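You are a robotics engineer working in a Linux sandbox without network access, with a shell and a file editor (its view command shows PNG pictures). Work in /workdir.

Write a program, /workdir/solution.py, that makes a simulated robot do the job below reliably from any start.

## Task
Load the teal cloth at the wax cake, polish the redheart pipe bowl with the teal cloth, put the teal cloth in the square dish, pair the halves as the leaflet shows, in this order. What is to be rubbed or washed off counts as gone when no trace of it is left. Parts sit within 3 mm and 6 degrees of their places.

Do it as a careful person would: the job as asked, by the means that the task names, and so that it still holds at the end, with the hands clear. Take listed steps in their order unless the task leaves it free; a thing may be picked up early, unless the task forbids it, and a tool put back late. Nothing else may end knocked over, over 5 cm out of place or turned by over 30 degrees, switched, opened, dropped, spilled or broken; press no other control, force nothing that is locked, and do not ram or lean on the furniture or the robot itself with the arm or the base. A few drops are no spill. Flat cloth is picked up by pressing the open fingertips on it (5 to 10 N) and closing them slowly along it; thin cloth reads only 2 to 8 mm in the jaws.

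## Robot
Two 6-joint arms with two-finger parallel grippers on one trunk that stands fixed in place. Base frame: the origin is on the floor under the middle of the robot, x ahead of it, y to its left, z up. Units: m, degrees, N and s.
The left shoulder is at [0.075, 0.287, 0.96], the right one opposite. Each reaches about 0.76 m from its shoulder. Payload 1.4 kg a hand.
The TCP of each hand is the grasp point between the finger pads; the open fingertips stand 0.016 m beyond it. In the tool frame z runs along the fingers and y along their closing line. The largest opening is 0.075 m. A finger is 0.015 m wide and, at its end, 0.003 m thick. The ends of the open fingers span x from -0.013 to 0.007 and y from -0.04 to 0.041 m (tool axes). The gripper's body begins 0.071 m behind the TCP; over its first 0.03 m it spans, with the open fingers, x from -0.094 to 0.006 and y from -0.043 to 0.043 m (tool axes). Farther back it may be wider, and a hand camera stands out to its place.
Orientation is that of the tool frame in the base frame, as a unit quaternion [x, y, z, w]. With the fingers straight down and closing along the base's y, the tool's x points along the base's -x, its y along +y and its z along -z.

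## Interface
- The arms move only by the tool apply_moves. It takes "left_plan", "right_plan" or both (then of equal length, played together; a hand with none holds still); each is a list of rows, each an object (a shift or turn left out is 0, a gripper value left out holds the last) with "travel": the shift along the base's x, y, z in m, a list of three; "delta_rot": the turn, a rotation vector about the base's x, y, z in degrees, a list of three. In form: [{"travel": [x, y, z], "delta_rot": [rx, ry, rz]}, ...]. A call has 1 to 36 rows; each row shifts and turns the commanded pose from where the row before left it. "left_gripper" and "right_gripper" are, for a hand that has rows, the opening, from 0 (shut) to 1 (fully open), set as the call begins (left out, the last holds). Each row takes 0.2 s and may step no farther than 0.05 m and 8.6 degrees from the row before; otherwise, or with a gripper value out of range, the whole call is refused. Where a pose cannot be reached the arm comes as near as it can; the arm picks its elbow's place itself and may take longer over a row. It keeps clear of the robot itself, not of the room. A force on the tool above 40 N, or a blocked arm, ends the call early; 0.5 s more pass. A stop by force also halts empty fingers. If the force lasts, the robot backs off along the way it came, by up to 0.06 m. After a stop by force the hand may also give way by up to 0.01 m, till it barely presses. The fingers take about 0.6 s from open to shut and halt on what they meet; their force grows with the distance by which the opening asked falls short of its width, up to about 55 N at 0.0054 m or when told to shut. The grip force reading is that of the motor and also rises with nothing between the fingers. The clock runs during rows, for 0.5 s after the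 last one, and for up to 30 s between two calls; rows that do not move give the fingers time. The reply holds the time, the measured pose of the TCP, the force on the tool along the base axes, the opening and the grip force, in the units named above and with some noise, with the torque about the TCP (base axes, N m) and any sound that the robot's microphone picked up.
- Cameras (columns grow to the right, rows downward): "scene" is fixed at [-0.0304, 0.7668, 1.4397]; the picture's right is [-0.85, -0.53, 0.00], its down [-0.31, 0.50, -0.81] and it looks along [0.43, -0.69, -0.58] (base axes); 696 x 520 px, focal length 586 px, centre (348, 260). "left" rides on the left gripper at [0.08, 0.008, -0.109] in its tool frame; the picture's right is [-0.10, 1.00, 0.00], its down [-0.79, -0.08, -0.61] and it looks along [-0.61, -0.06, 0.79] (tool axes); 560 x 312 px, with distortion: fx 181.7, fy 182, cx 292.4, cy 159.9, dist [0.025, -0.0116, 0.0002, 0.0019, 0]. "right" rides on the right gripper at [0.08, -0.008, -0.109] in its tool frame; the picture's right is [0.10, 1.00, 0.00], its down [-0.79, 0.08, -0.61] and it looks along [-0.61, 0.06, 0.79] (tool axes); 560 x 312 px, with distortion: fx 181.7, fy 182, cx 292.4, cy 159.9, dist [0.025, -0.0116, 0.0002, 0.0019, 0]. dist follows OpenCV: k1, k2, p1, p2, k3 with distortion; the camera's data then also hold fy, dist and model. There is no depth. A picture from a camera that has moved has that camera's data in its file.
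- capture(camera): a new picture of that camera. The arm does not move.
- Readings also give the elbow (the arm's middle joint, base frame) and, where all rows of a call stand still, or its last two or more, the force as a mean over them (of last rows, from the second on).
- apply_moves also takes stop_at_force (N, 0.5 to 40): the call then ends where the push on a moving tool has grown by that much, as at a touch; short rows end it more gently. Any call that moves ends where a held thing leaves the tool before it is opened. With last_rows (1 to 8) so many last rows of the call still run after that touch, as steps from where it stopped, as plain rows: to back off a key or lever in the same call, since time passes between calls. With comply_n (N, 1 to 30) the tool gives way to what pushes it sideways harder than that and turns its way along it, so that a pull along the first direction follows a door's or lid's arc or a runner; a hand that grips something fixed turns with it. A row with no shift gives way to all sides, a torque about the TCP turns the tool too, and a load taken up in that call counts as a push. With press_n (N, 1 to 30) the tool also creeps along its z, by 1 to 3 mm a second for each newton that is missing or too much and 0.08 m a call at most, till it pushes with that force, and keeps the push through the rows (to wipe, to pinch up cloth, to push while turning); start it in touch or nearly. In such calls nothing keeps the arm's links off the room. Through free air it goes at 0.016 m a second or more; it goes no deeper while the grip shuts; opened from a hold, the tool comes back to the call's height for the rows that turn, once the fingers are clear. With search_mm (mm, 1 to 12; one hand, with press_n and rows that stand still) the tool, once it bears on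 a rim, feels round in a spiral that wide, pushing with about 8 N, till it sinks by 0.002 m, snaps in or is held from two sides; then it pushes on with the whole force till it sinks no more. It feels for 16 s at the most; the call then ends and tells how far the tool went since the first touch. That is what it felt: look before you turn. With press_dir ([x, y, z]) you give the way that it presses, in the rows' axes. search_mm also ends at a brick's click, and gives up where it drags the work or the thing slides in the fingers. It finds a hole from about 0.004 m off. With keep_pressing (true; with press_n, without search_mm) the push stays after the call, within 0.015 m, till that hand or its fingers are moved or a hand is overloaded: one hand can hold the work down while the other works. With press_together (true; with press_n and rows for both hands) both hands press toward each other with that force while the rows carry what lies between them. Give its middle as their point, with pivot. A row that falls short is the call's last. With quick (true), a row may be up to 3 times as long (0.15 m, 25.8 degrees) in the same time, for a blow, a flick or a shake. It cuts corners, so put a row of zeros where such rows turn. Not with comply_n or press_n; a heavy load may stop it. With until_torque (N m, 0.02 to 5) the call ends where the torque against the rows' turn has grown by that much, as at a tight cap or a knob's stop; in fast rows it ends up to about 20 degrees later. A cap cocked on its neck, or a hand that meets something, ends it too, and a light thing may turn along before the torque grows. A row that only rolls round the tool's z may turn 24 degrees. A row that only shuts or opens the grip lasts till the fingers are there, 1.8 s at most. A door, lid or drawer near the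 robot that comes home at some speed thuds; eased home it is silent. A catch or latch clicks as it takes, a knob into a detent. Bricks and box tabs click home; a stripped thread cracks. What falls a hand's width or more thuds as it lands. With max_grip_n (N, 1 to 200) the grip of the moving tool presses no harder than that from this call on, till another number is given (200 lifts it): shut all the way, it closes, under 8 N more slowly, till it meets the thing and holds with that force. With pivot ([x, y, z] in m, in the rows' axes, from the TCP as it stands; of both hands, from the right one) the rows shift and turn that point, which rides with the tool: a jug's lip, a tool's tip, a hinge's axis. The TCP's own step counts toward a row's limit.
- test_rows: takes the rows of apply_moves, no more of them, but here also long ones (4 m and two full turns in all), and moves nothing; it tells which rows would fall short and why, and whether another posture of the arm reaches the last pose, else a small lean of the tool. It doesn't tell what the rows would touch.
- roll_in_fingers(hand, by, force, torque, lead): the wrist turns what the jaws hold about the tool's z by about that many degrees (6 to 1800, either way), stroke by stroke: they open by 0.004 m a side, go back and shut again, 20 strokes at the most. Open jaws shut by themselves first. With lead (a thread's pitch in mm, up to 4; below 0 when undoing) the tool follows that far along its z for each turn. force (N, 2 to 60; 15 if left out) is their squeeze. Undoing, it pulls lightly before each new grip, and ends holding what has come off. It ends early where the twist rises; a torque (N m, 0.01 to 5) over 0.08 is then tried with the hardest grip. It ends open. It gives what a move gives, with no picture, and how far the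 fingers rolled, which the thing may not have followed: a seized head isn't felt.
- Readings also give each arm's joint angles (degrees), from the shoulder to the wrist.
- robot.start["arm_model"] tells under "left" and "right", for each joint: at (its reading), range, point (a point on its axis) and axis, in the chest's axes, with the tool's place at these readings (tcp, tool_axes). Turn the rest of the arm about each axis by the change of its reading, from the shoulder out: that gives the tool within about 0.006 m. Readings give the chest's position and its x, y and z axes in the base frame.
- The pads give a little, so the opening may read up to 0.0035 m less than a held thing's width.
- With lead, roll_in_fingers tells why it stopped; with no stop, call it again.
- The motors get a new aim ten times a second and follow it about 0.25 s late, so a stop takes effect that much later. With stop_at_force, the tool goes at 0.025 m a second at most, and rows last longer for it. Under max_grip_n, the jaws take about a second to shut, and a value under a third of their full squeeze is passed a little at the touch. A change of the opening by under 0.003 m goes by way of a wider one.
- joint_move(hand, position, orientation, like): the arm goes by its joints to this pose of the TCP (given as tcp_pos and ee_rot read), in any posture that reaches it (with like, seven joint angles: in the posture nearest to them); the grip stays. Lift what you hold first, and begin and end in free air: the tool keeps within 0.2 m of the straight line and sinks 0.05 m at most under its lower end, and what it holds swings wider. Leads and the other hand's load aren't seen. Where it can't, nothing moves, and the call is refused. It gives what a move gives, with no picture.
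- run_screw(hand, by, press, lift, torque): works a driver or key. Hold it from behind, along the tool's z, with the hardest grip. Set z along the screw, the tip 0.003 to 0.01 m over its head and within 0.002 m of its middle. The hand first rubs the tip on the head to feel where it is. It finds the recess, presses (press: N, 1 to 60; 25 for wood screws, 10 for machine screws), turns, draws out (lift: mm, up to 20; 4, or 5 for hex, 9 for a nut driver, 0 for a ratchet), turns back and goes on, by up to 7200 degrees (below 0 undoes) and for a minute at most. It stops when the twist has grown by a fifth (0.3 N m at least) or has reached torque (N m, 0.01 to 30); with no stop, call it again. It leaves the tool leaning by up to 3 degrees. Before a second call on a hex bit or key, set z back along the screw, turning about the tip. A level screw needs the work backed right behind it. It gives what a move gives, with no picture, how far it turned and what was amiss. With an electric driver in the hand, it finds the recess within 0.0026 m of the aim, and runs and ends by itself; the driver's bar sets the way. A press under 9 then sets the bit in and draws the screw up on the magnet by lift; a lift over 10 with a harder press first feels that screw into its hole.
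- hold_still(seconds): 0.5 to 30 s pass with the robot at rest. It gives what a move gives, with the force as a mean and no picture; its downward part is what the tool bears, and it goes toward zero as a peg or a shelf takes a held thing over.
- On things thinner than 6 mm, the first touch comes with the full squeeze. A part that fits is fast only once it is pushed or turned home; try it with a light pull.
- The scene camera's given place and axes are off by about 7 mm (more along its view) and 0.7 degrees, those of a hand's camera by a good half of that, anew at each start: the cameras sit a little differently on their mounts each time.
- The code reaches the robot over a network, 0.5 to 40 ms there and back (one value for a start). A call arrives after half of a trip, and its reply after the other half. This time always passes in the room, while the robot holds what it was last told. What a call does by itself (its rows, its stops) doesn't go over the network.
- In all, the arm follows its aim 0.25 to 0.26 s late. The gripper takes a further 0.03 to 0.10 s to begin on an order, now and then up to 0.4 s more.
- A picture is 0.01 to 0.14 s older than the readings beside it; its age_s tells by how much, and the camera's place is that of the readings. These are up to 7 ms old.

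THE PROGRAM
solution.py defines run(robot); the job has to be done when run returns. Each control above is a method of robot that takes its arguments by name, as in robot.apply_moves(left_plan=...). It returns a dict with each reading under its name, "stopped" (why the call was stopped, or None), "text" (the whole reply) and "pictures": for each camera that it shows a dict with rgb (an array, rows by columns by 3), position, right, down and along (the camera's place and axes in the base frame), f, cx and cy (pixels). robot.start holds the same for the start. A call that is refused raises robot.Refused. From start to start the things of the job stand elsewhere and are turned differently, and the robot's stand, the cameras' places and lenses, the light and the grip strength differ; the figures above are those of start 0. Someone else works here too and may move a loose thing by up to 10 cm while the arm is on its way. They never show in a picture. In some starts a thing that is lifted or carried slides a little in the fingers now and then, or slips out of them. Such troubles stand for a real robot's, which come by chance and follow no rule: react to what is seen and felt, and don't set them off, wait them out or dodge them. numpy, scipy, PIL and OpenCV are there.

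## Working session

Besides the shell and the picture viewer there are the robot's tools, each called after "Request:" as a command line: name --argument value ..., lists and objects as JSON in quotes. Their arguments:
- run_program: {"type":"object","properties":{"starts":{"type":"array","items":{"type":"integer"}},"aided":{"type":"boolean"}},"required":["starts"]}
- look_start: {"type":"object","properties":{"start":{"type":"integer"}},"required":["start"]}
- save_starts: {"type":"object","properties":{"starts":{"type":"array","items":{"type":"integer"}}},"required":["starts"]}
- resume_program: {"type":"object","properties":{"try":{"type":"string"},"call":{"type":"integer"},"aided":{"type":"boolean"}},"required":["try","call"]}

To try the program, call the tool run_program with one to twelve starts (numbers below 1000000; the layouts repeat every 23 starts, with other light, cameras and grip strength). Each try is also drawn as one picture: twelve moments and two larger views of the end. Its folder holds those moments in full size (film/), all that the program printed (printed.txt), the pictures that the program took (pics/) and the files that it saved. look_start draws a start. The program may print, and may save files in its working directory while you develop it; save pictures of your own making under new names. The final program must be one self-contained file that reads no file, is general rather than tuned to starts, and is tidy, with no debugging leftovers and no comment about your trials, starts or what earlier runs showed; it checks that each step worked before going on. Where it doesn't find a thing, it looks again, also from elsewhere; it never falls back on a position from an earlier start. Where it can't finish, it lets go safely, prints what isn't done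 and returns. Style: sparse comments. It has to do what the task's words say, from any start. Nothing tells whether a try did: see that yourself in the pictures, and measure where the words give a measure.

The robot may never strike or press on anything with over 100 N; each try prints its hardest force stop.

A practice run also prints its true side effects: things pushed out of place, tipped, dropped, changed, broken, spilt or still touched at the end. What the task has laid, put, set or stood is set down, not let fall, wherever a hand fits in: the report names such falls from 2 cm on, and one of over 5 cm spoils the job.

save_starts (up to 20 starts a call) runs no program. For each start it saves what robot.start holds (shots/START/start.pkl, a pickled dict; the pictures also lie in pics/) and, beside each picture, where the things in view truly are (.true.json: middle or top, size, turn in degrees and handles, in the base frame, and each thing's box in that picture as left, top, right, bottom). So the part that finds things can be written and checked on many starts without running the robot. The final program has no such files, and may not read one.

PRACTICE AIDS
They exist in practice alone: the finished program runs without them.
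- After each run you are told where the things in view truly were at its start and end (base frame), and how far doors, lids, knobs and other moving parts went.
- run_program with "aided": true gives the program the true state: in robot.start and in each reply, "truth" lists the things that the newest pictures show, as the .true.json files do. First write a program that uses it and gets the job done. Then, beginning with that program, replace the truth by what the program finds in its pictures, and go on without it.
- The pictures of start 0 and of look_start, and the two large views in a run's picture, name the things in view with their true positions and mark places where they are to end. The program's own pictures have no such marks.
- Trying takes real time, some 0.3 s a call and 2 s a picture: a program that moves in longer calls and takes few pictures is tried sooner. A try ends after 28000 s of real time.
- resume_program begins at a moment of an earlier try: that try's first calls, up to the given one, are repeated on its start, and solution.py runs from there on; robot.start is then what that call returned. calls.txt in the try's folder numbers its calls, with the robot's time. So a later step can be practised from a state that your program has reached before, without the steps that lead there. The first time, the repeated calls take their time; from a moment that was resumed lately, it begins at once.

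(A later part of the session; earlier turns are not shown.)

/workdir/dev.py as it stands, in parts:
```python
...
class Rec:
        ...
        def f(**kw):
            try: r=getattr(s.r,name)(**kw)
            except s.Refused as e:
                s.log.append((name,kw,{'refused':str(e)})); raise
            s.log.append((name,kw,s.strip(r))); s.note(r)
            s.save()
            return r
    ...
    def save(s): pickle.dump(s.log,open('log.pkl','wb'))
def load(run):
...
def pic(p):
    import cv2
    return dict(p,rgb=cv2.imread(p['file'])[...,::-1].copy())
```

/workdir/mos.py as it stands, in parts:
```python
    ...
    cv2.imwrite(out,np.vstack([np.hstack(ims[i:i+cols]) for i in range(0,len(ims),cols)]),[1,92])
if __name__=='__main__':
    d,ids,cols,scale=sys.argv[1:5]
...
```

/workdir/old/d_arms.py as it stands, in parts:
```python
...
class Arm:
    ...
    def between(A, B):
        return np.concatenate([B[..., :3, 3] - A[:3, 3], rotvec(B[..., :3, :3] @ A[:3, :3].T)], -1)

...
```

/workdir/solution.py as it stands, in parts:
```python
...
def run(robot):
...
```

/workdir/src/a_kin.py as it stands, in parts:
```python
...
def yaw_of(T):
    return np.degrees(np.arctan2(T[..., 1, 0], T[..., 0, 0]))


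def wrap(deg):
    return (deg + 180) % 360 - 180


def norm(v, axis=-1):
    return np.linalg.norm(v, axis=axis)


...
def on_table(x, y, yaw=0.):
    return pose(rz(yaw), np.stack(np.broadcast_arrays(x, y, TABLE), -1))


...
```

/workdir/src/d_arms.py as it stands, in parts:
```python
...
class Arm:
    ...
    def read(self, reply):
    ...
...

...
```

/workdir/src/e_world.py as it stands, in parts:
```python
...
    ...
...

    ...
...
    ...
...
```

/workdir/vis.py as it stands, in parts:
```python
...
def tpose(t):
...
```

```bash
LAG = np.array([[-0.55, -2.1, -1.9, -0.9, -0.85, -0.95], [0.45, 1.7, 0.75, 1.5, 0.9, 1.0]])
OPEN = 0.075


class Trouble(Exception):
    """A step did not go as planned."""


class Calibration:
    """Kalman filter for where the hands truly are, in a frame that is pinned to the rack.

    Its state: the robot's x, y and heading, then for each arm six joint offsets and a twist that holds only locally.
    """
    LOCAL = spread(1.3, 0.35)

    def __init__(self):
        arm = block_diag(np.diag([1., 1.2, 1.5, 2.5, 2.5, 3.]) ** 2, self.LOCAL)
        self.x, self.P = np.zeros(27), block_diag(np.diag([0.04, 0.1, 3.]) ** 2, arm, arm)
        self.last = {1: np.zeros(6), -1: np.zeros(6)}

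    @staticmethod
    def block(side):
        return (slice(3, 9), slice(9, 15)) if side > 0 else (slice(15, 21), slice(21, 27))

    @staticmethod
    def base(x):
        return pose(rz(x[..., 2]), x[..., :3] * (1, 1, 0))

    def tool(self, side, q, x=None):
        x = self.x if x is None else x
        offsets, local = self.block(side)
        return nudged(self.base(x) @ fk(side, q + x[..., offsets]), x[..., local])

    def joints(self, side, T):
        offsets, local = self.block(side)
        return ik(side, inv(self.base(self.x)) @ nudged(T, -self.x[local])) - self.x[offsets]

    def advance(self, side, q):
        local = self.block(side)[1]
        keep = np.ones(27)
        keep[local] = kept = 0.85 * np.exp(-norm(q - self.last[side]) / 40)
        self.x, self.P = self.x * keep, self.P * np.outer(keep, keep)
        self.P[local, local] += (1 - kept ** 2) * self.LOCAL
        self.last[side] = q

    def expect(self, side, q, mount):
        """The camera's pose, its covariance and how it depends on the state."""
        T = self.tool(side, q) @ mount
        J = between(T, self.tool(side, q, self.x + 1e-4 * np.eye(27)) @ mount).T * 1e4
        return T, J @ self.P @ J.T + spread(0.02, 0.005), J

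    def learn(self, side, q, mount, T, cov):
        _, S, J = self.expect(side, q, mount)
        K = self.P @ J.T @ inv(S)
        for _ in range(3):
            self.x = self.x + K @ between(self.tool(side, q) @ mount, T)
        self.P = self.P - K @ (S - cov) @ K.T


class Arm:
    """Rows shift the commanded pose, so that is tracked here, along with the friction of the joints."""

    def __init__(self, robot, name, calibration, arms):
        self.robot, self.name, self.side, self.calibration, self.arms = robot, name, SIDE[name], calibration, arms
        self.read(robot.start)
        self.command, self.lag = fk(self.side, self.q), LAG.copy()
        self.mount = inv(self.command) @ View(robot.start['pictures'][name]).T
        self.held = None

    def read(self, reply):
        self.gap = reply[self.name + '_finger_gap']
        self.force = np.array(reply[self.name + '_contact_force'])
        j, s = reply[self.name + '_joint angles'], self.side
        q = np.array([-s * j[0], j[1], j[3], j[4], s * (j[5] - 90), s * j[6]])
        # The pose is read more finely than the joints are.
        T = pose(Rotation.from_quat(reply[self.name + '_ee_rot']).as_matrix(), reply[self.name + '_tcp_pos'])
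        weight = np.array([5e3, 5e3, 5e3, 14, 14, 14])
        J = np.vstack([between(fk(s, q), fk(s, q + 0.01 * np.eye(6))).T * 100 * weight[:, None], np.eye(6) * 25])
        self.q = q + np.linalg.lstsq(J, np.r_[between(fk(s, q), T) * weight, np.zeros(6)], rcond=None)[0]

    @property
    def T(self):
        return self.calibration.tool(self.side, self.q)

    def joints(self, T):
        return self.calibration.joints(self.side, T)

    @property
    def q_command(self):
        return ik(self.side, self.command)

    def take(self, reply):
        for arm in self.arms:
            arm.read(reply)
            if reply['stopped']:
                arm.command = fk(arm.side, arm.q)
        if reply['stopped']:
            raise Trouble(f'the {self.name} arm was stopped: {reply["stopped"]}')

    def send(self, joints=(), rest=0, opening=None, **options):
        """Commands these joint angles, one a row."""
        poses = [self.command] + list(fk(self.side, np.clip(np.reshape(joints, (-1, 6)), Q_LOW - 4, Q_HIGH + 4)))
        rows = []
        for A, B in zip(poses, poses[1:]):
            step = between(A, B)
            n = int(max(1, np.ceil(norm(step[:3]) / 0.049), np.ceil(norm(step[3:]) / 8.5)))
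            rows += [{'travel': (step[:3] / n).tolist(), 'delta_rot': (step[3:] / n).tolist()}] * n
        rows += [{}] * rest
        if opening is not None:
            options[self.name + '_gripper'] = float(np.clip(opening / OPEN, 0, 1))
        for i in range(0, len(rows), 36):
            reply = self.robot.apply_moves(**{self.name + '_plan': rows[i:i + 36]}, **options)
            self.take(reply)
            if 'out of reach' in reply['text'] or 'short' in reply['text']:
                self.jump(self.q + self.lag.mean(0))
                raise Trouble(f'the {self.name} arm fell short of its path')
        self.command = poses[-1]

    def jump(self, q):
        """A move by joints, which sets the commanded pose outright."""
        T = fk(self.side, q)
        reply = self.robot.joint_move(hand=self.name, position=T[:3, 3].tolist(),
                                      orientation=Rotation.from_matrix(T[:3, :3]).as_quat().tolist())
        self.command = T
        self.take(reply)

    def follow(self, path, **options):
        """Leads each joint by its friction, so that the readings follow the path."""
        path = np.reshape(path, (-1, 6))
        if not np.isfinite(path).all():
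            raise Trouble(f'the {self.name} arm cannot reach that far')
        start, q, command = self.q, self.q, self.q_command
        way, commands = np.zeros(6, int), []
        for goal in path:
            moves = np.abs(goal - q) > 0.04
            way = np.where(moves, np.sign(goal - q), way).astype(int)
            lag = self.lag[(way > 0) * 1, range(6)]
            if not commands and len(path) > 1:
                commands.append(np.where(moves, q + lag - 0.25 * way, command))
            command, q = np.where(moves, goal + lag, command), np.where(moves, goal, q)
            commands.append(command)
        self.send(commands, **options)
        for j in np.flatnonzero(way):
            up = int(way[j] > 0)
            change = np.clip(command[j] - self.q[j], LAG[up, j] - 1.3, LAG[up, j] + 1.3) - self.lag[up, j]
            if abs(path[-1, j] - start[j]) < 2:
                self.lag[up, j] += 0.8 * change
            else:
                self.lag[up, j] += 0.4 * change

    def line(self, goal, step, start=None):
        """Joint angles along a straight line, easing off at the end."""
        start = self.T if start is None else start
        way = between(start, goal)
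        n = int(max(1, np.ceil(norm(way[:3]) / step), np.ceil(norm(way[3:]) / 7)))
        s = np.arange(1, n + 1) / n
        if norm(way[:3]) > 0.006 * n:
            s = np.r_[s[:-1], 1 - 0.4 / n, 1 - 0.12 / n, 1]
        return self.joints(blend(start, goal, s))

    def go(self, goal, step=0.03, **options):
        self.follow(self.line(goal, step), **options)

    def relax(self, **options):
        """Takes the push off the joints without moving them."""
        self.send(self.q + self.lag.mean(0), **options)

    def grip(self, opening, force=200):
        self.send(rest=6 if opening == 0 else 3, opening=opening, max_grip_n=force)

    def correction(self, goal, point, free):
        """Joint changes that bring a point of the tool to where the goal has it, and the miss that remains."""
        weight = np.array([2500, 2500, 2500, 0.8, 0.8, 1.6])
        here, dq = shift(*point), np.zeros(6)
        for _ in range(2):
            T = self.calibration.tool(self.side, self.q + dq) @ here
            J = between(T, self.calibration.tool(self.side, self.q + dq + 0.01 * np.eye(6)) @ here).T * 100
            J = J[:, free] * weight[:, None]
            dq[free] += np.linalg.solve(J.T @ J + 0.02 * np.eye(len(free)), J.T @ (between(T, goal @ here) * weight))
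        return dq, between(self.calibration.tool(self.side, self.q + dq) @ here, goal @ here)

    def settle(self, goal, within, point=TIP):
        """Small steps onto the goal. Shoulder and elbow move in jerks, so they are left alone where possible."""
        for _ in range(5):
            miss = between(self.T @ shift(*point), goal @ shift(*point))
            if norm(miss[:3]) < within and norm(miss[3:]) < 2.5:
                return
            for free in ([0, 3, 4, 5], [0, 1, 3, 4, 5], [0, 1, 2, 3, 4, 5]):
                dq, left = self.correction(goal, point, free)
                if norm(left[:3]) < 0.8 * within and norm(left[3:]) < 2:
                    break
            self.follow(self.q + dq)
E
cat > src/e_world.py <<'E'
from d_arms import *

FLAT = spread((1, 1, 0.02), (0.02, 0.02, 0.8))
PARTS = [f'{wood} {kind}' for kind in ('bowl', 'stem') for wood in WOODS]


def describe(name):
    words = name.split()
    return SHAPES[words[-1]], WOODS.get(words[0], 'wood')


def likeness(view, body, blockers=()):
    """Shares of the body's outline that are in view, that have its colour, and of its surroundings that do not."""
    pieces = body.pieces()
    uv = view.project(np.vstack(pieces))
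    if view.depth(body.middle) < 0.04:
        return 0., 0., 0.
    nearer = [p for b in blockers if b is not body and b.shape is not SHAPES['rack']
              and view.depth(b.middle) < view.depth(body.middle) for p in b.pieces()]
    shown = ~view.hidden & ~view.cover(nearer, 1)
    whole = cv2.erode(view.cover(pieces[:1]).astype(np.uint8), np.ones((2, 2))) > 0
    inside, around = whole & shown, view.cover(pieces, 4) & ~view.cover(pieces, 1) & shown
    if inside.sum() < 12 or not around.any():
        return 0., 0., 0.
    image = view.maps[body.material]
    return inside.sum() / whole.sum() * view.shows(uv, -1, False).mean(), image[inside].mean(), 1 - image[around].mean()


def merit(view, body, blockers=()):
    """From 0 to 1, how surely the picture shows the body where it has been fitted."""
    shown, fill, apart = likeness(view, body, blockers)
    return body.support * ramp(fill, 0.25, 0.8) * ramp(apart, 0.2, 0.85) * ramp(shown, 0.15, 0.6) * (body.seen > 12)


def slide(view, body, image, reach):
    """Shifts a body over the table to where its outline covers most of its colour, and gives that score."""
    uv = view.project(apply(body.T, body.shape.points))
    low = np.floor(uv.min(0)).astype(int) - 3
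    size = np.ceil(uv.max(0)).astype(int) + 4 - low
    if size.max() > 220:
        return -1.
    inside = np.zeros(size[::-1], np.uint8)
    cv2.fillConvexPoly(inside, cv2.convexHull(np.rint((uv - low) * 16).astype(np.int32)), 255, cv2.LINE_AA, 4)
    inside = cv2.erode(inside, np.ones((2, 2)), anchor=(0, 0)).astype(np.float32) / 255
    template = 1.5 * inside - 0.5 * cv2.dilate(inside, np.ones((5, 5)))
    patch = cv2.warpAffine(image, np.float32([[1, 0, reach - low[0]], [0, 1, reach - low[1]]]), tuple((size + 2 * reach).tolist()))
    _, score, _, at = cv2.minMaxLoc(cv2.matchTemplate(patch, template, cv2.TM_CCORR))
    middle = body.middle
    body.T = shift(*(view.on_level(view.project(middle) + np.array(at) - reach, middle[2]) - middle)) @ body.T
    return score


def locate(view, name, seed, blockers, rest=np.eye(4)):
    """The best fit of a thing that lies on the table near a pixel, turned any way."""
    shape, material = describe(name)
    taken = view.hidden | view.cover([p for b in blockers for p in b.pieces()])
    image = np.where(taken, -0.05, view.maps[material] - 0.45).astype(np.float32)
    middle = apply(rest, shape.middle)
    at = view.on_level(seed, TABLE + middle[2])
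    reach = int(np.clip(0.014 * view.f[0] / max(view.depth(at), 0.05), 4, 22))
    bodies = [Body(shape, on_table(*at[:2], yaw) @ shift(*-middle[:2]) @ rest, 36 * FLAT, material) for yaw in range(0, 360, 10)]
    scores = np.array([slide(view, b, image, reach) for b in bodies])
    peaks = np.flatnonzero((scores >= np.roll(scores, 1)) & (scores >= np.roll(scores, -1)) & (scores > 0.6 * scores.max()))
    peaks = peaks[np.argsort(-scores[peaks])[:3]]
    best = None
    for k in sorted(set(peaks) | set((peaks[:2] + 18) % 36)):
        body = bodies[k]
        slide(view, body, image, 3)
        fit(view, [body], None, blockers, (3, 2, 1.6))
        body.merit = merit(view, body, blockers)
        if best is None or body.merit > best.merit:
            best = body
    return best


class World:
    """What is known about the things on the table, kept up to date from the hand cameras."""
    CELLS = np.stack(np.meshgrid(np.arange(0.15, 0.9, 0.01), np.arange(-0.6, 0.75, 0.01), TABLE), -1).reshape(-1, 3)

    def __init__(self, robot):
        self.robot, self.calibration, self.arms = robot, Calibration(), []
        self.arms += [Arm(robot, name, self.calibration, self.arms) for name in SIDE]
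        self.left, self.right = self.arms
        self.rack = Body(SHAPES['rack'], on_table(0.6, 0.05), material='wood')
        self.things, self.cloth = {}, None
        self.bare, self.covered = np.zeros((2, len(self.CELLS)))

    def other(self, arm):
        return self.right if arm is self.left else self.left

    def bodies(self):
        return [self.rack] + list(self.things.values())

    def picture(self, arm):
        return View(self.robot.capture(camera=arm.name)['pictures'][arm.name])

    def find_mount(self, arm):
        """Finds the camera's place on the hand from the outline of the open fingers."""
        view = self.picture(arm)
        edges = hand_outline(arm.gap, arm.side)
        on = np.vstack([edges[:, 0] + s * (edges[:, 1] - edges[:, 0]) for s in (0.1, 0.3, 0.5, 0.7, 0.9)])
        out = np.tile(edges[:, 2], (5, 1)) * 0.0015
        dark = ramp(np.log(view.rgb.max(2) + 6), 4.7, 4.1)
        hand = Body(Shape([], [[a, b, (1, 0, 0), (1, 0, 0)] for a, b, _ in edges]), np.eye(4))
        for seed in range(4):
            view.T = arm.mount
            home_in(view, [(dark, np.vstack([on - out, on + out]), np.repeat([1., -1.], len(on)))], spread(4.5, 0.2), seed)
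            fit(view, [hand], spread(5, 0.25), (), (4, 3, 2, 2), [arm.mount])
            if hand.support > 0.8:
                arm.mount = view.T
                return True
        return False

    def hide_robot(self, view, arm):
        T, other = arm.T, self.other(arm)
        view.hidden = view.cover([apply(T, piece) for piece in hand_pieces(arm.gap)], 2)
        links = np.array(chain(other.side, other.q)[1])
        balls = [(*(a + s * (b - a)), 0.055) for a, b in zip(links, links[1:]) for s in np.linspace(0, 1, 5)]
        hand = hand_balls(other.gap, other.side)
        balls = np.vstack([balls, np.column_stack([apply(other.T, hand[:, :3]), hand[:, 3] + 0.006])])
        corners = np.vstack([ring(1.1, 8), ring(1.1, 8)[:, [0, 2, 1]], ring(1.1, 8)[:, [2, 0, 1]]])
        view.hidden |= view.cover([b[:3] + b[3] * corners for b in balls if view.depth(b[:3]) > b[3] + 0.02])

    def look(self, arm, focus=()):
        """Takes a picture, and corrects the hand's pose and the things by it. Those in focus may have moved."""
        view = self.picture(arm)
        self.calibration.advance(arm.side, arm.q)
        expected, sway, _ = self.calibration.expect(arm.side, arm.q, arm.mount)
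        view.T = expected
        self.hide_robot(view, arm)
        view.read_colours()
        view.hidden |= cv2.dilate((view.maps['teal'] > 0.6).astype(np.uint8), np.ones((3, 3))) > 0
        if arm.held:
            self.check_held(view, arm)
        view.rack, view.fresh = False, set()
        doubt = np.sqrt(np.trace(sway[:3, :3])) / 0.2 * view.f[0] + np.radians(np.sqrt(np.trace(sway[3:, 3:]))) * view.f[0]
        for attempt in range(6 if doubt > 7 else 2):
            view.T = expected
            if doubt > 7 or attempt:
                self.align(view, sway * 1.5 + spread(2, 0.5), attempt)
            fits, cov, good = self.fit_all(view, expected, sway, focus)
            if good:
                self.calibration.learn(arm.side, arm.q, arm.mount, view.T, cov)
                break
        else:
            view.T, fits = expected, {}
        view.sure = doubt < 14 or view.rack
        if view.sure:
            self.review(view, fits, focus)
        return view

    def in_view(self, view, body):
        P = apply(body.T, body.shape.probes)
        return (view.shows(view.project(P)) & (view.depth(P) > 0.04)).mean()

    def align(self, view, cov, seed):
        shape = self.rack.shape
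        probes = [(view.maps['wood'], apply(self.rack.T, np.vstack([shape.probes, shape.around])),
                   np.repeat([1., -1.], [len(shape.probes), len(shape.around)]))]
        probes += [(view.maps[b.material], apply(b.T, b.shape.probes), np.full(len(b.shape.probes), 0.5))
                   for b in self.things.values() if b.shape.solids and self.in_view(view, b) > 0.5]
        home_in(view, probes, cov, seed)

    def fit_all(self, view, expected, sway, focus):
        """Fits the camera and the things in view, and again without those that disagree."""
        start = view.T
        names = [n for n, b in self.things.items() if b.shape.solids and self.in_view(view, b) > 0.25]
        names += ['rack'] * (self.in_view(view, self.rack) > 0.15)
        count = len(names)
        for _ in range(3):
            view.T = start
            fits = {n: self.rack.moved() if n == 'rack' else self.things[n].moved(cov=self.looseness(n, n in focus)) for n in names}
            blockers = [b for n, b in [('rack', self.rack), *self.things.items()] if n not in fits] + list(fits.values())
            cov = fit(view, list(fits.values()), sway, blockers, (4, 2.5, 1.8), [expected])
            for n, b in fits.items():
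                b.merit = b.support * (b.seen > 60) if n == 'rack' else merit(view, b, blockers)
            agree = [n for n, b in fits.items() if b.merit > (0.6 if n == 'rack' else 0.45)]
            if agree == names:
                break
            names = agree
        fits = {n: fits[n] for n in names}
        view.rack = fits.pop('rack', None) is not None
        rack_due = self.in_view(view, self.rack) > 0.45
        return fits, cov, view.rack or (not rack_due and 2 * len(names) >= count)

    def looseness(self, name, doubted):
        body = self.things[name]
        if body.middle[2] > TABLE + 0.021:
            return spread(1.5, 2) if doubted else spread(0.3, 0.5)
        return body.cov + FLAT * (16 if doubted else 1.5)

    def review(self, view, fits, focus):
        """Keeps what fitted, and searches the picture for things that are unknown or have gone from their place."""
        for name, body in list(self.things.items()):
            if name in fits:
                new = fits[name]
                new.trust = max(body.trust, new.merit * ramp(view.depth(new.middle), 0.6, 0.25))
                self.things[name] = new
                view.fresh.add(name)
            elif body.shape.solids and view.depth(body.middle) < 0.4:
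                shown, fill, _ = likeness(view, body, self.bodies())
                if shown > 0.6:
                    body.trust *= 0.3 if fill < 0.4 else 0.7
        held = [a.held.name for a in self.arms if a.held]
        for name in ['wax'] + PARTS:
            known = self.things.get(name)
            doubted = name in focus and (name not in fits or fits[name].merit < 0.75)
            if name not in held and (known is None or known.trust < 0.7 and name not in fits or doubted or known.trust < 0.6):
                self.search(view, name)
        self.find_cloth(view)
        if 'dish' in focus or 'dish' not in self.things or self.things['dish'].trust < 0.7:
            self.find_dish(view)
        self.note_bare(view)

    def search(self, view, name):
        shape, material = describe(name)
        known = self.things.get(name)
        sure = [self.rack] + [b for n, b in self.things.items() if n != name and b.trust > 0.5]
        free = ~view.hidden & ~view.cover([p for b in sure for p in b.pieces()], 2)
        mask = cv2.morphologyEx(((view.maps[material] > 0.5) & free).astype(np.uint8), cv2.MORPH_OPEN, np.ones((3, 3)))
        count, labels, stats, centres = cv2.connectedComponentsWithStats(mask)
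        for k in range(1, count):
            at = view.on_level(centres[k], TABLE + shape.middle[2])
            usual = view.cover([apply(on_table(*at[:2], 45), shape.points)]).sum()
            if not (0.17 < at[0] < 0.86 and -0.56 < at[1] < 0.62 and view.depth(at) < 0.6 and 0.3 * usual < stats[k, 4] < 2.3 * usual):
                continue
            blob = (labels == k).astype(np.uint8)
            around = (cv2.dilate(blob, np.ones((11, 11))) > cv2.dilate(blob, np.ones((5, 5)))) & free
            if around.sum() < 10 or view.maps['table'][around].mean() < 0.4:
                continue
            body = locate(view, name, centres[k], sure)
            if body is None or body.merit < 0.5 or norm(self.rack_gap(body)) < 0.005:
                continue
            body.trust = body.merit * ramp(view.depth(body.middle), 0.6, 0.25)
            rivals = [n for n, b in self.things.items() if n != name and b.shape.solids and norm((b.middle - body.middle)[:2]) < 0.024]
            same = known is not None and name in view.fresh and norm(known.middle - body.middle) < 0.02
            if all(self.things[n].trust < body.trust for n in rivals) and (
                    known is None or (body.merit > known.merit + 0.02 if same else body.trust > known.trust)):
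                for n in rivals:
                    del self.things[n]
                self.things[name] = known = body
                view.fresh.add(name)

    def rack_gap(self, body):
        return np.maximum(np.abs(apply(inv(self.rack.T), body.middle)[:2] + (0.005, 0)) - (0.042, 0.165), 0)

    def from_above(self, view, image, height, step=0.002):
        """The picture laid flat on a level, and the place of each of its cells."""
        P = np.stack(np.meshgrid(np.arange(0.13, 0.72, step), np.arange(-0.56, 0.45, step), TABLE + height), -1)[:, :, 0]
        uv = view.project(P)
        shown = view.shows(uv) & (view.depth(P) > 0.04) & (norm(P - view.T[:3, 3]) < 0.5)
        return view.sample(image, uv), shown, P

    def find_cloth(self, view):
        teal, shown, P = self.from_above(view, view.maps['teal'], 0.003)
        count, labels, stats, _ = cv2.connectedComponentsWithStats((teal > 0.5).astype(np.uint8))
        if count > 1 and stats[1:, 4].max() > 400:
            blob = labels == 1 + stats[1:, 4].argmax()
            (x, y), size, angle = cv2.minAreaRect(P[blob][:, :2].astype(np.float32))
            edge = ndimage.binary_dilation(blob, iterations=9) & ~ndimage.binary_dilation(blob, iterations=5)
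            cloth = Body(Shape([], outline(rectangle((-1, 1), (-1, 1), 0), UP)), on_table(x, y, angle + 90 * (size[0] > size[1])))
            cloth.size, cloth.trust = sorted(size), shown[edge].mean()
            if self.cloth is None or cloth.trust > 0.9 or cloth.trust > self.cloth.trust:
                self.cloth = cloth
                view.fresh.add('cloth')

    def find_dish(self, view):
        """The dish is a bright rim of known size: all four sides must stand out from the table."""
        light, shown, P = self.from_above(view, np.ascontiguousarray(view.tint[..., 2]), 0.016)
        plain, _, _ = self.from_above(view, ramp(norm(view.tint[..., :2]), 0.2, 0.12), 0.016)
        plain = cv2.blur(plain * shown, (35, 35))
        step = [cv2.GaussianBlur(cv2.Sobel(light, cv2.CV_32F, 1 - k, k) / 8, (0, 0), 1.) * shown for k in (0, 1)]
        best, place = 0., None
        for yaw in range(0, 180, 5):
            R, sides = rz(yaw)[:2, :2], []
            for out, half, span in (((1, 0), 31, 19), ((-1, 0), 31, 19), ((0, 1), 26, 24), ((0, -1), 26, 24)):
                n = R @ out
                kernel = np.zeros((81, 81), np.float32)
                ends = [tuple(np.rint(40 + n * half + s * span * np.array([-n[1], n[0]])).astype(int).tolist()) for s in (1, -1)]
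                cv2.line(kernel, *ends, 1.)
                fall = np.clip(-(step[0] * np.float32(n[0]) + step[1] * np.float32(n[1])), -0.06, 0.06)
                sides.append(cv2.dilate(cv2.filter2D(fall, -1, kernel / kernel.sum()), np.ones((3, 3))))
            score = (np.min(sides, 0) + np.mean(sides, 0)) / 0.12 * ramp(plain, 0.6, 0.85)
            if score.max() > best:
                best, place = score.max(), on_table(*P.reshape(-1, 3)[score.argmax(), :2], yaw)
        if best > 0.35:
            dish = Body(SHAPES['dish'], place, 16 * FLAT)
            fit(view, [dish], None, (), (3, 2))
            dish.merit = dish.trust = dish.support * ramp(best, 0.2, 0.6)
            known = self.things.get('dish')
            if dish.trust > 0.4 and (known is None or dish.trust > min(known.trust, 0.6)):
                self.things['dish'] = dish
                view.fresh.add('dish')

    def note_bare(self, view):
        """Counts, for each patch of the table, the pictures that show it bare and those that show something unknown."""
        uv = view.project(self.CELLS)
        u, v = np.clip(np.rint(uv), 0, view.size - 1).astype(int).T
        known = view.cover([p for b in self.bodies() for p in b.pieces()], 3)
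        shown = view.shows(uv) & ~known[v, u] & (view.depth(self.CELLS) > 0.04) & (norm(self.CELLS - view.T[:3, 3]) < 0.55)
        table = view.maps['table'][v, u] > 0.3
        self.bare += shown & table
        self.covered += shown & ~table

    def check_held(self, view, arm):
        pass
E
python3 - <<'E'
s=open('/workdir/src/c_view.py').read()
s=s.replace('''    def shows(self, uv, border=3):''','''    def shows(self, uv, border=3, unhidden=True):''').replace("return inside & ~self.hidden[v, u]","return inside & ~(self.hidden[v, u] & unhidden)")
s=s.replace("def fit(view, bodies, sway=None, blockers=(), reaches=(4, 2.5, 2)):","def fit(view, bodies, sway=None, blockers=(), reaches=(4, 2.5, 2), expected=()):").replace("first = [m.T for m in movers]","first = list(expected) + [m.T for m in movers[len(expected):]]")
s=s.replace("self.seen, self.support = 0, 0.","self.seen, self.support, self.merit, self.trust = 0, 0., 0., 0.")
open('/workdir/src/c_view.py','w').write(s)
E
cd /workdir && sed -i 's/^from d_arms import \*/from e_world import */' exp.py && python3 -c "import exp" && cat > vis.py <<'E'
from exp import *
import json,cv2,glob,mos,truth as TR
def V(f):
    f=f[:-4] if f.endswith('.png') else f
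    j=json.load(open(f+'.json')); j['rgb']=cv2.imread(f+'.png')[...,::-1]; v=View(j); v.file=f; return v
def tpose(t):
    c=t['centre']; return on_table(c[0],c[1],t['yaw'])@shift(.0014*('stem' in t['name']))
def draw(v,bodies,scale=3,crop=None,blockers=(),rot=True,gamma=.8,lumps=False,mask=True):
    im=(255*(v.rgb[...,::-1]/255)**gamma).astype(np.uint8)
    if mask: im[v.hidden]=im[v.hidden]*.7+np.array([70,20,0])
    im=cv2.resize(im,None,fx=scale,fy=scale,interpolation=cv2.INTER_CUBIC)
    pt=lambda p: tuple(np.rint(((p+.5)*scale-.5)*8).astype(int).tolist())
    for b in bodies:
        X,uv,n,e=edge_points(v,b,blockers)
        for p in uv: cv2.circle(im,pt(p),5,(0,255,0) if b.support>.6 else (0,0,255),-1,cv2.LINE_AA,3)
        if lumps:
            for s in b.shape.lumps:
                for p in v.project(apply(b.T,s.points)): cv2.circle(im,pt(p),6,(255,255,0),-1,cv2.LINE_AA,3)
    if crop is not None:
        c=(np.array(crop)*scale).astype(int).clip(0); im=im[c[1]:c[3],c[0]:c[2]]
    return np.ascontiguousarray(im[::-1,::-1]) if rot else im
def save(ims,cols): mos.mosaic(ims,'v/a.jpg',cols,1)
def tname(n): return {'wax':'wax cake','dish':'square dish'}.get(n,n.replace(' ',' pipe '))
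E
cat > solution.py <<'E'
import sys; sys.path[:0]=['/workdir']
from exp import *
def run(robot):
    r=dev.Rec(robot); w=World(r)
    for a in w.arms: a.jump(ik(a.side,P(.27,a.side*.36,.93,0,10)))
    for a in w.arms:
        s=a.side
        def polar(rad,az,z,tilt,roll=0): return P(.06+rad*np.cos(np.radians(az)),s*(.3+rad*np.sin(np.radians(az))),z,s*(az+roll),tilt)
        def to(T):
            q=ik(s,T); n=int(np.ceil(np.abs(q-a.q).max()/7)); a.follow(a.q+np.r_[np.arange(1,n)/n,1-.3/n,1][:,None]*(q-a.q)); w.picture(a)
        for T in (polar(.42,-25,.93,32),polar(.40,-50,.90,20),polar(.27,-55,.90,5),polar(.26,-5,.90,5),polar(.40,15,.89,15),polar(.52,-8,.88,35),polar(.53,-28,.88,35)): to(T)
        to(P(.27,s*.36,.93,0,10))
E
```

```text
(no output)
```

Request:
run_program --starts '[2,6,11,12,14,19]' --aided true

```text
start 2: the program ran to its end; ended at 39 s after 34 calls; force stops 0; side effects: none; picture: runs/009_start2/film.png
truly, at the start (base frame, m): teal cloth middle [0.505, -0.098, 0.742], its own corners [[0.458, -0.051, 0.742], [0.467, -0.15, 0.742], [0.551, -0.145, 0.742], [0.542, -0.045, 0.742]], 100% lying open; wax cake middle [0.329, -0.025, 0.755], turned 134.0 degrees; redheart pipe bowl middle [0.462, -0.429, 0.757], turned -81.0 degrees; square dish top [0.324, -0.382, 0.744], turned -88.0 degrees; boxwood pipe bowl middle [0.553, 0.222, 0.757], turned -131.0 degrees; boxwood pipe stem middle [0.438, -0.298, 0.745], turned 6.0 degrees; purpleheart pipe bowl middle [0.46, 0.268, 0.757], turned -26.0 degrees; purpleheart pipe stem middle [0.633, -0.181, 0.745], turned 16.0 degrees; holly pipe bowl middle [0.746, 0.256, 0.757], turned 11.0 degrees; holly pipe stem middle [0.507, -0.185, 0.745], turned -2.0 degrees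; ebony pipe bowl middle [0.47, 0.048, 0.757], turned 66.0 degrees; ebony pipe stem middle [0.685, -0.301, 0.745], turned -25.0 degrees; redheart pipe stem middle [0.515, -0.275, 0.745], turned 18.0 degrees; small drill bush middle [0.475, 0.389, 0.758], turned -90.0 degrees; small drill bush middle [0.475, 0.431, 0.758], turned -90.0 degrees; small drill bush middle [0.515, 0.389, 0.758], turned -90.0 degrees
truly, at the end (base frame, m): teal cloth middle [0.505, -0.098, 0.742], its own corners [[0.458, -0.051, 0.742], [0.467, -0.15, 0.742], [0.551, -0.145, 0.742], [0.542, -0.045, 0.742]], 100% lying open; wax cake middle [0.329, -0.025, 0.755], turned 134.0 degrees; redheart pipe bowl middle [0.462, -0.429, 0.757], turned -81.0 degrees; square dish top [0.324, -0.382, 0.744], turned -88.0 degrees; boxwood pipe bowl middle [0.553, 0.222, 0.757], turned -131.0 degrees; boxwood pipe stem middle [0.438, -0.298, 0.745], turned 6.0 degrees; purpleheart pipe bowl middle [0.46, 0.268, 0.757], turned -26.0 degrees; purpleheart pipe stem middle [0.633, -0.181, 0.745], turned 16.0 degrees; holly pipe bowl middle [0.746, 0.256, 0.757], turned 11.0 degrees; holly pipe stem middle [0.507, -0.185, 0.745], turned -2.0 degrees; ebony pipe bowl middle [0.47, 0.048, 0.757], turned 66.0 degrees; ebony pipe stem middle [0.685, -0.301, 0.745], turned -25.0 degrees; redheart pipe stem middle [0.515, -0.275, 0.745], turned 18.0 degrees; square dish middle [0.324, -0.382, 0.748], turned -88.0 degrees; small drill bush middle [0.475, 0.389, 0.758], turned -90.0 degrees; small drill bush middle [0.475, 0.431, 0.758], turned -90.0 degrees

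start 6: the program ran to its end; ended at 39 s after 34 calls; force stops 0; side effects: none; picture: runs/009_start6/film.png
truly, at the start (base frame, m): teal cloth middle [0.505, -0.148, 0.742], its own corners [[0.458, -0.101, 0.742], [0.467, -0.2, 0.742], [0.551, -0.195, 0.742], [0.542, -0.095, 0.742]], 100% lying open; wax cake middle [0.464, -0.251, 0.755], turned -80.0 degrees; redheart pipe bowl middle [0.459, -0.43, 0.757], turned -40.0 degrees; square dish top [0.316, -0.407, 0.744], turned -88.0 degrees; boxwood pipe bowl middle [0.51, 0.054, 0.757], turned 12.0 degrees; boxwood pipe stem middle [0.355, -0.228, 0.745], turned -12.0 degrees; purpleheart pipe bowl middle [0.548, 0.271, 0.757], turned -60.0 degrees; purpleheart pipe stem middle [0.648, -0.276, 0.745], turned 15.0 degrees; holly pipe bowl middle [0.711, 0.235, 0.757], turned -70.0 degrees; holly pipe stem middle [0.576, -0.238, 0.745], turned -5.0 degrees; ebony pipe bowl middle [0.474, 0.134, 0.757], turned -96.0 degrees; ebony pipe stem middle [0.697, -0.371, 0.745], turned -21.0 degrees; redheart pipe stem middle [0.533, -0.346, 0.745], turned -17.0 degrees; small drill bush middle [0.475, 0.381, 0.758], turned -90.0 degrees; small drill bush middle [0.475, 0.339, 0.758], turned -90.0 degrees; square dish middle [0.316, -0.407, 0.748], turned -88.0 degrees
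truly, at the end (base frame, m): teal cloth middle [0.505, -0.148, 0.742], its own corners [[0.458, -0.101, 0.742], [0.467, -0.2, 0.742], [0.551, -0.195, 0.742], [0.542, -0.095, 0.742]], 100% lying open; wax cake middle [0.464, -0.251, 0.755], turned -80.0 degrees; redheart pipe bowl middle [0.459, -0.43, 0.757], turned -40.0 degrees; square dish top [0.316, -0.407, 0.744], turned -88.0 degrees; boxwood pipe bowl middle [0.51, 0.054, 0.757], turned 12.0 degrees; boxwood pipe stem middle [0.355, -0.228, 0.745], turned -12.0 degrees; purpleheart pipe bowl middle [0.548, 0.271, 0.757], turned -60.0 degrees; purpleheart pipe stem middle [0.648, -0.276, 0.745], turned 15.0 degrees; holly pipe bowl middle [0.711, 0.235, 0.757], turned -70.0 degrees; holly pipe stem middle [0.576, -0.238, 0.745], turned -5.0 degrees; ebony pipe bowl middle [0.474, 0.134, 0.757], turned -96.0 degrees; ebony pipe stem middle [0.697, -0.371, 0.745], turned -21.0 degrees; redheart pipe stem middle [0.533, -0.346, 0.745], turned -17.0 degrees; square dish middle [0.316, -0.407, 0.748], turned -88.0 degrees; small drill bush middle [0.475, 0.339, 0.758], turned -90.0 degrees; small drill bush middle [0.475, 0.381, 0.758], turned -90.0 degrees

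start 11: the program ran to its end; ended at 39 s after 34 calls; force stops 0; side effects: none; picture: runs/009_start11/film.png
truly, at the start (base frame, m): teal cloth middle [0.505, -0.098, 0.742], its own corners [[0.458, -0.051, 0.742], [0.467, -0.15, 0.742], [0.551, -0.145, 0.742], [0.542, -0.045, 0.742]], 100% lying open; wax cake middle [0.399, -0.082, 0.755], turned 9.0 degrees; redheart pipe bowl middle [0.428, -0.39, 0.757], turned 49.0 degrees; square dish top [0.278, -0.335, 0.744], turned -92.0 degrees; boxwood pipe bowl middle [0.773, 0.238, 0.757], turned 22.0 degrees; boxwood pipe stem middle [0.397, -0.195, 0.745], turned -9.0 degrees; purpleheart pipe bowl middle [0.43, 0.245, 0.757], turned 19.0 degrees; purpleheart pipe stem middle [0.643, -0.219, 0.745], turned -14.0 degrees; holly pipe bowl middle [0.638, 0.214, 0.757], turned -38.0 degrees; holly pipe stem middle [0.553, -0.216, 0.745], turned -6.0 degrees; ebony pipe bowl middle [0.532, 0.138, 0.757], turned -151.0 degrees; ebony pipe stem middle [0.637, -0.316, 0.745], turned 0.0 degrees; redheart pipe stem middle [0.53, -0.29, 0.745], turned 4.0 degrees; square dish middle [0.278, -0.335, 0.748], turned -92.0 degrees; small drill bush middle [0.475, 0.389, 0.758], turned -90.0 degrees
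truly, at the end (base frame, m): teal cloth middle [0.505, -0.098, 0.742], its own corners [[0.458, -0.051, 0.742], [0.467, -0.15, 0.742], [0.551, -0.145, 0.742], [0.542, -0.045, 0.742]], 100% lying open; wax cake middle [0.399, -0.082, 0.755], turned 9.0 degrees; redheart pipe bowl middle [0.428, -0.39, 0.757], turned 49.0 degrees; square dish top [0.278, -0.335, 0.744], turned -92.0 degrees; boxwood pipe bowl middle [0.773, 0.238, 0.757], turned 22.0 degrees; boxwood pipe stem middle [0.397, -0.195, 0.745], turned -9.0 degrees; purpleheart pipe bowl middle [0.43, 0.245, 0.757], turned 19.0 degrees; purpleheart pipe stem middle [0.643, -0.219, 0.745], turned -14.0 degrees; holly pipe bowl middle [0.638, 0.214, 0.757], turned -38.0 degrees; holly pipe stem middle [0.553, -0.216, 0.745], turned -6.0 degrees; ebony pipe bowl middle [0.532, 0.138, 0.757], turned -151.0 degrees; ebony pipe stem middle [0.637, -0.316, 0.745], turned 0.0 degrees; redheart pipe stem middle [0.53, -0.29, 0.745], turned 4.0 degrees; square dish middle [0.278, -0.335, 0.748], turned -92.0 degrees; small drill bush middle [0.475, 0.389, 0.758], turned -90.0 degrees; small drill bush middle [0.475, 0.431, 0.758], turned -90.0 degrees

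start 12: the program ran to its end; ended at 40 s after 34 calls; force stops 0; side effects: none; picture: runs/009_start12/film.png
truly, at the start (base frame, m): teal cloth middle [0.505, 0.052, 0.742], its own corners [[0.458, 0.099, 0.742], [0.467, 0.0, 0.742], [0.551, 0.005, 0.742], [0.542, 0.105, 0.742]], 100% lying open; wax cake middle [0.42, -0.044, 0.755], turned 75.0 degrees; redheart pipe bowl middle [0.464, -0.251, 0.757], turned 37.0 degrees; square dish top [0.3, -0.188, 0.744], turned 104.0 degrees; boxwood pipe bowl middle [0.421, 0.173, 0.757], turned 136.0 degrees; boxwood pipe stem middle [0.427, -0.163, 0.745], turned 19.0 degrees; purpleheart pipe bowl middle [0.412, 0.502, 0.757], turned -149.0 degrees; purpleheart pipe stem middle [0.737, 0.016, 0.745], turned -2.0 degrees; holly pipe bowl middle [0.496, 0.341, 0.757], turned 173.0 degrees; holly pipe stem middle [0.559, -0.05, 0.745], turned 11.0 degrees; ebony pipe bowl middle [0.426, 0.316, 0.757], turned -175.0 degrees; ebony pipe stem middle [0.651, -0.163, 0.745], turned 3.0 degrees; redheart pipe stem middle [0.689, -0.088, 0.745], turned 1.0 degrees; square dish middle [0.3, -0.188, 0.748], turned 104.0 degrees
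truly, at the end (base frame, m): teal cloth middle [0.505, 0.052, 0.742], its own corners [[0.458, 0.099, 0.742], [0.467, 0.0, 0.742], [0.551, 0.005, 0.742], [0.542, 0.105, 0.742]], 100% lying open; wax cake middle [0.42, -0.044, 0.755], turned 75.0 degrees; redheart pipe bowl middle [0.464, -0.251, 0.757], turned 37.0 degrees; square dish top [0.3, -0.188, 0.744], turned 104.0 degrees; boxwood pipe bowl middle [0.421, 0.173, 0.757], turned 136.0 degrees; boxwood pipe stem middle [0.427, -0.163, 0.745], turned 19.0 degrees; purpleheart pipe bowl middle [0.412, 0.502, 0.757], turned -149.0 degrees; purpleheart pipe stem middle [0.737, 0.016, 0.745], turned -2.0 degrees; holly pipe bowl middle [0.496, 0.341, 0.757], turned 173.0 degrees; holly pipe stem middle [0.559, -0.05, 0.745], turned 11.0 degrees; ebony pipe bowl middle [0.426, 0.316, 0.757], turned -175.0 degrees; ebony pipe stem middle [0.651, -0.163, 0.745], turned 3.0 degrees; redheart pipe stem middle [0.689, -0.088, 0.745], turned 1.0 degrees; square dish middle [0.3, -0.188, 0.748], turned 104.0 degrees; small drill bush middle [0.475, 0.539, 0.758], turned -90.0 degrees; small drill bush middle [0.475, 0.581, 0.758], turned -90.0 degrees

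start 14: the program ran to its end; ended at 38 s after 34 calls; force stops 0; side effects: none; picture: runs/009_start14/film.png
truly, at the start (base frame, m): teal cloth middle [0.455, -0.148, 0.742], its own corners [[0.408, -0.101, 0.742], [0.417, -0.2, 0.742], [0.501, -0.194, 0.742], [0.492, -0.095, 0.742]], 100% lying open; wax cake middle [0.329, -0.226, 0.755], turned 111.0 degrees; redheart pipe bowl middle [0.467, -0.452, 0.757], turned -93.0 degrees; square dish top [0.255, -0.343, 0.744], turned -89.0 degrees; boxwood pipe bowl middle [0.456, 0.221, 0.757], turned -178.0 degrees; boxwood pipe stem middle [0.408, -0.314, 0.745], turned -12.0 degrees; purpleheart pipe bowl middle [0.278, 0.206, 0.757], turned -26.0 degrees; purpleheart pipe stem middle [0.602, -0.244, 0.745], turned -4.0 degrees; holly pipe bowl middle [0.647, 0.169, 0.757], turned -128.0 degrees; holly pipe stem middle [0.493, -0.264, 0.745], turned 45.0 degrees; ebony pipe bowl middle [0.296, 0.055, 0.757], turned -23.0 degrees; ebony pipe stem middle [0.616, -0.366, 0.745], turned 10.0 degrees; redheart pipe stem middle [0.512, -0.336, 0.745], turned 15.0 degrees; small drill bush middle [0.425, 0.381, 0.758], turned -90.0 degrees; small drill bush middle [0.425, 0.339, 0.758], turned -90.0 degrees; square dish middle [0.255, -0.343, 0.748], turned -89.0 degrees
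truly, at the end (base frame, m): teal cloth middle [0.455, -0.148, 0.742], its own corners [[0.408, -0.101, 0.742], [0.417, -0.2, 0.742], [0.501, -0.194, 0.742], [0.492, -0.095, 0.742]], 100% lying open; wax cake middle [0.329, -0.226, 0.755], turned 111.0 degrees; redheart pipe bowl middle [0.467, -0.452, 0.757], turned -93.0 degrees; square dish top [0.255, -0.343, 0.744], turned -89.0 degrees; boxwood pipe bowl middle [0.456, 0.221, 0.757], turned -178.0 degrees; boxwood pipe stem middle [0.408, -0.314, 0.745], turned -12.0 degrees; purpleheart pipe bowl middle [0.278, 0.206, 0.757], turned -26.0 degrees; purpleheart pipe stem middle [0.602, -0.244, 0.745], turned -4.0 degrees; holly pipe bowl middle [0.647, 0.169, 0.757], turned -128.0 degrees; holly pipe stem middle [0.493, -0.264, 0.745], turned 45.0 degrees; ebony pipe bowl middle [0.296, 0.055, 0.757], turned -23.0 degrees; ebony pipe stem middle [0.616, -0.366, 0.745], turned 10.0 degrees; redheart pipe stem middle [0.512, -0.336, 0.745], turned 15.0 degrees; square dish middle [0.255, -0.343, 0.748], turned -89.0 degrees; small drill bush middle [0.425, 0.339, 0.758], turned -90.0 degrees; small drill bush middle [0.425, 0.381, 0.758], turned -90.0 degrees

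start 19: the program ran to its end; ended at 39 s after 34 calls; force stops 0; side effects: none; picture: runs/009_start19/film.png
truly, at the start (base frame, m): teal cloth middle [0.455, 0.002, 0.742], its own corners [[0.408, 0.049, 0.742], [0.417, -0.05, 0.742], [0.501, -0.044, 0.742], [0.492, 0.055, 0.742]], 100% lying open; wax cake middle [0.359, -0.013, 0.755], turned 35.0 degrees; redheart pipe bowl middle [0.558, -0.264, 0.757], turned 169.0 degrees; square dish top [0.236, -0.232, 0.744], turned -99.0 degrees; boxwood pipe bowl middle [0.544, 0.305, 0.757], turned -72.0 degrees; boxwood pipe stem middle [0.408, -0.131, 0.745], turned -6.0 degrees; purpleheart pipe bowl middle [0.433, 0.326, 0.757], turned 163.0 degrees; purpleheart pipe stem middle [0.604, -0.076, 0.745], turned -5.0 degrees; holly pipe bowl middle [0.77, 0.352, 0.757], turned 179.0 degrees; holly pipe stem middle [0.527, -0.075, 0.745], turned -7.0 degrees; ebony pipe bowl middle [0.437, 0.228, 0.757], turned 164.0 degrees; ebony pipe stem middle [0.598, -0.186, 0.745], turned 10.0 degrees; redheart pipe stem middle [0.512, -0.135, 0.745], turned -10.0 degrees; square dish middle [0.236, -0.232, 0.748], turned -99.0 degrees; small drill bush middle [0.425, 0.489, 0.758], turned -90.0 degrees
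truly, at the end (base frame, m): teal cloth middle [0.455, 0.002, 0.742], its own corners [[0.408, 0.049, 0.742], [0.417, -0.05, 0.742], [0.501, -0.044, 0.742], [0.492, 0.055, 0.742]], 100% lying open; wax cake middle [0.359, -0.013, 0.755], turned 35.0 degrees; redheart pipe bowl middle [0.558, -0.264, 0.757], turned 169.0 degrees; square dish top [0.236, -0.232, 0.744], turned -99.0 degrees; boxwood pipe bowl middle [0.544, 0.305, 0.757], turned -72.0 degrees; boxwood pipe stem middle [0.408, -0.131, 0.745], turned -6.0 degrees; purpleheart pipe bowl middle [0.433, 0.326, 0.757], turned 163.0 degrees; purpleheart pipe stem middle [0.604, -0.076, 0.745], turned -5.0 degrees; holly pipe bowl middle [0.77, 0.352, 0.757], turned 179.0 degrees; holly pipe stem middle [0.527, -0.075, 0.745], turned -7.0 degrees; ebony pipe bowl middle [0.437, 0.228, 0.757], turned 164.0 degrees; ebony pipe stem middle [0.598, -0.186, 0.745], turned 10.0 degrees; redheart pipe stem middle [0.512, -0.135, 0.745], turned -10.0 degrees; square dish middle [0.236, -0.232, 0.748], turned -99.0 degrees; small drill bush middle [0.425, 0.489, 0.758], turned -90.0 degrees; small drill bush middle [0.425, 0.531, 0.758], turned -90.0 degrees
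```

```bash
cd /workdir
cat > surv.py <<'E'
from vis import *
import time
class Fake:
    def __init__(s,log):
        s.start=dict(log[0][2]); s.start['pictures']={c:dev.pic(p) for c,p in s.start['pictures'].items()}
    def capture(s,camera): return {'pictures':{camera:dev.pic(s.next['pictures'][camera])}}
def report(w,T):
    c=np.array(T['teal cloth']['centre']); A=on_table(c[0]+.130,c[1]+.108)@inv(w.rack.T); o=[]
    for n in PARTS+['wax','dish']:
        if n not in w.things: o.append(n[:3]+n.split()[-1][0]+' MISSING'); continue
        b=w.things[n]; e=between(tpose(T[tname(n)]),A@b.T); y=e[5] if ' ' in n else wrap(2*e[5])/2
        o.append(f"{n[:3]+n.split()[-1][0].upper()} {norm(e[:2])*1e3:.0f}/{y:.0f}/{b.trust:.2f}")
    if w.cloth: o.append(f"cloth {norm((A@w.cloth.T)[:2,3]-c[:2])*1e3:.0f} {wrap(2*yaw_of(A@w.cloth.T))/2:.0f} {np.round(w.cloth.size,3)}")
    return ' '.join(o)
def go_(run,verbose=False):
    log=dev.load(run); s=int(run.split('start')[1]); T,_=TR.load(s); f=Fake(log); w=World(f); ims=[]; done=set(); st=''; t=time.time()
    for n,k,r in log[1:]:
        if n!='capture':
            for a in w.arms: a.read(r)
            continue
        a=w.arms[k['camera']=='right']; f.next=r
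        if a.name not in done:
            ok=w.find_mount(a); done.add(a.name); st+=' M' if ok else ' nomount'
        v=w.look(a); st+='R' if v.rack else 's' if v.sure else '?'
        ims.append(draw(v,w.bodies(),1,blockers=w.bodies()))
    print(s,st,f'{time.time()-t:.0f}s',report(w,T)); 
    if verbose: print(w.calibration.x[[0,1,2,3,4,5,6,7,8,15,16,17,18,19,20]])
    return w,ims
if __name__=='__main__':
    for s in sys.argv[1:]:
        w,ims=go_('009_start'+s,len(sys.argv)==2)
    save(ims[:7]+ims[8:13],3)
E
sed -i "s|d=sorted(glob.glob(f'/workdir/runs/{run}\*'))\[0\]|d=sorted(glob.glob(f'/workdir/runs/{run}') or glob.glob(f'/workdir/runs/{run}*'))[0]|" dev.py; python3 surv.py 2 6 11 12 14 19
```

```text
Traceback (most recent call last):
  File "/workdir/surv.py", line 31, in <module>
    w,ims=go_('009_start'+s,len(sys.argv)==2)
          ~~~^^^^^^^^^^^^^^^^^^^^^^^^^^^^^^^^
  File "/workdir/surv.py", line 24, in go_
    v=w.look(a); st+='R' if v.rack else 's' if v.sure else '?'
  File "/workdir/src/e_world.py", line 141, in look
    fits, cov, good = self.fit_all(view, expected, sway, focus)
                      ~~~~~~~~~~~~^^^^^^^^^^^^^^^^^^^^^^^^^^^^^
  File "/workdir/src/e_world.py", line 168, in fit_all
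    names += ['rack'] * (self.in_view(view, self.rack) > 0.15)
             ~~~~~~~~~^~~~~~~~~~~~~~~~~~~~~~~~~~~~~~~~~~~~~~~~
TypeError: can't multiply sequence by non-int of type 'numpy.bool'
```

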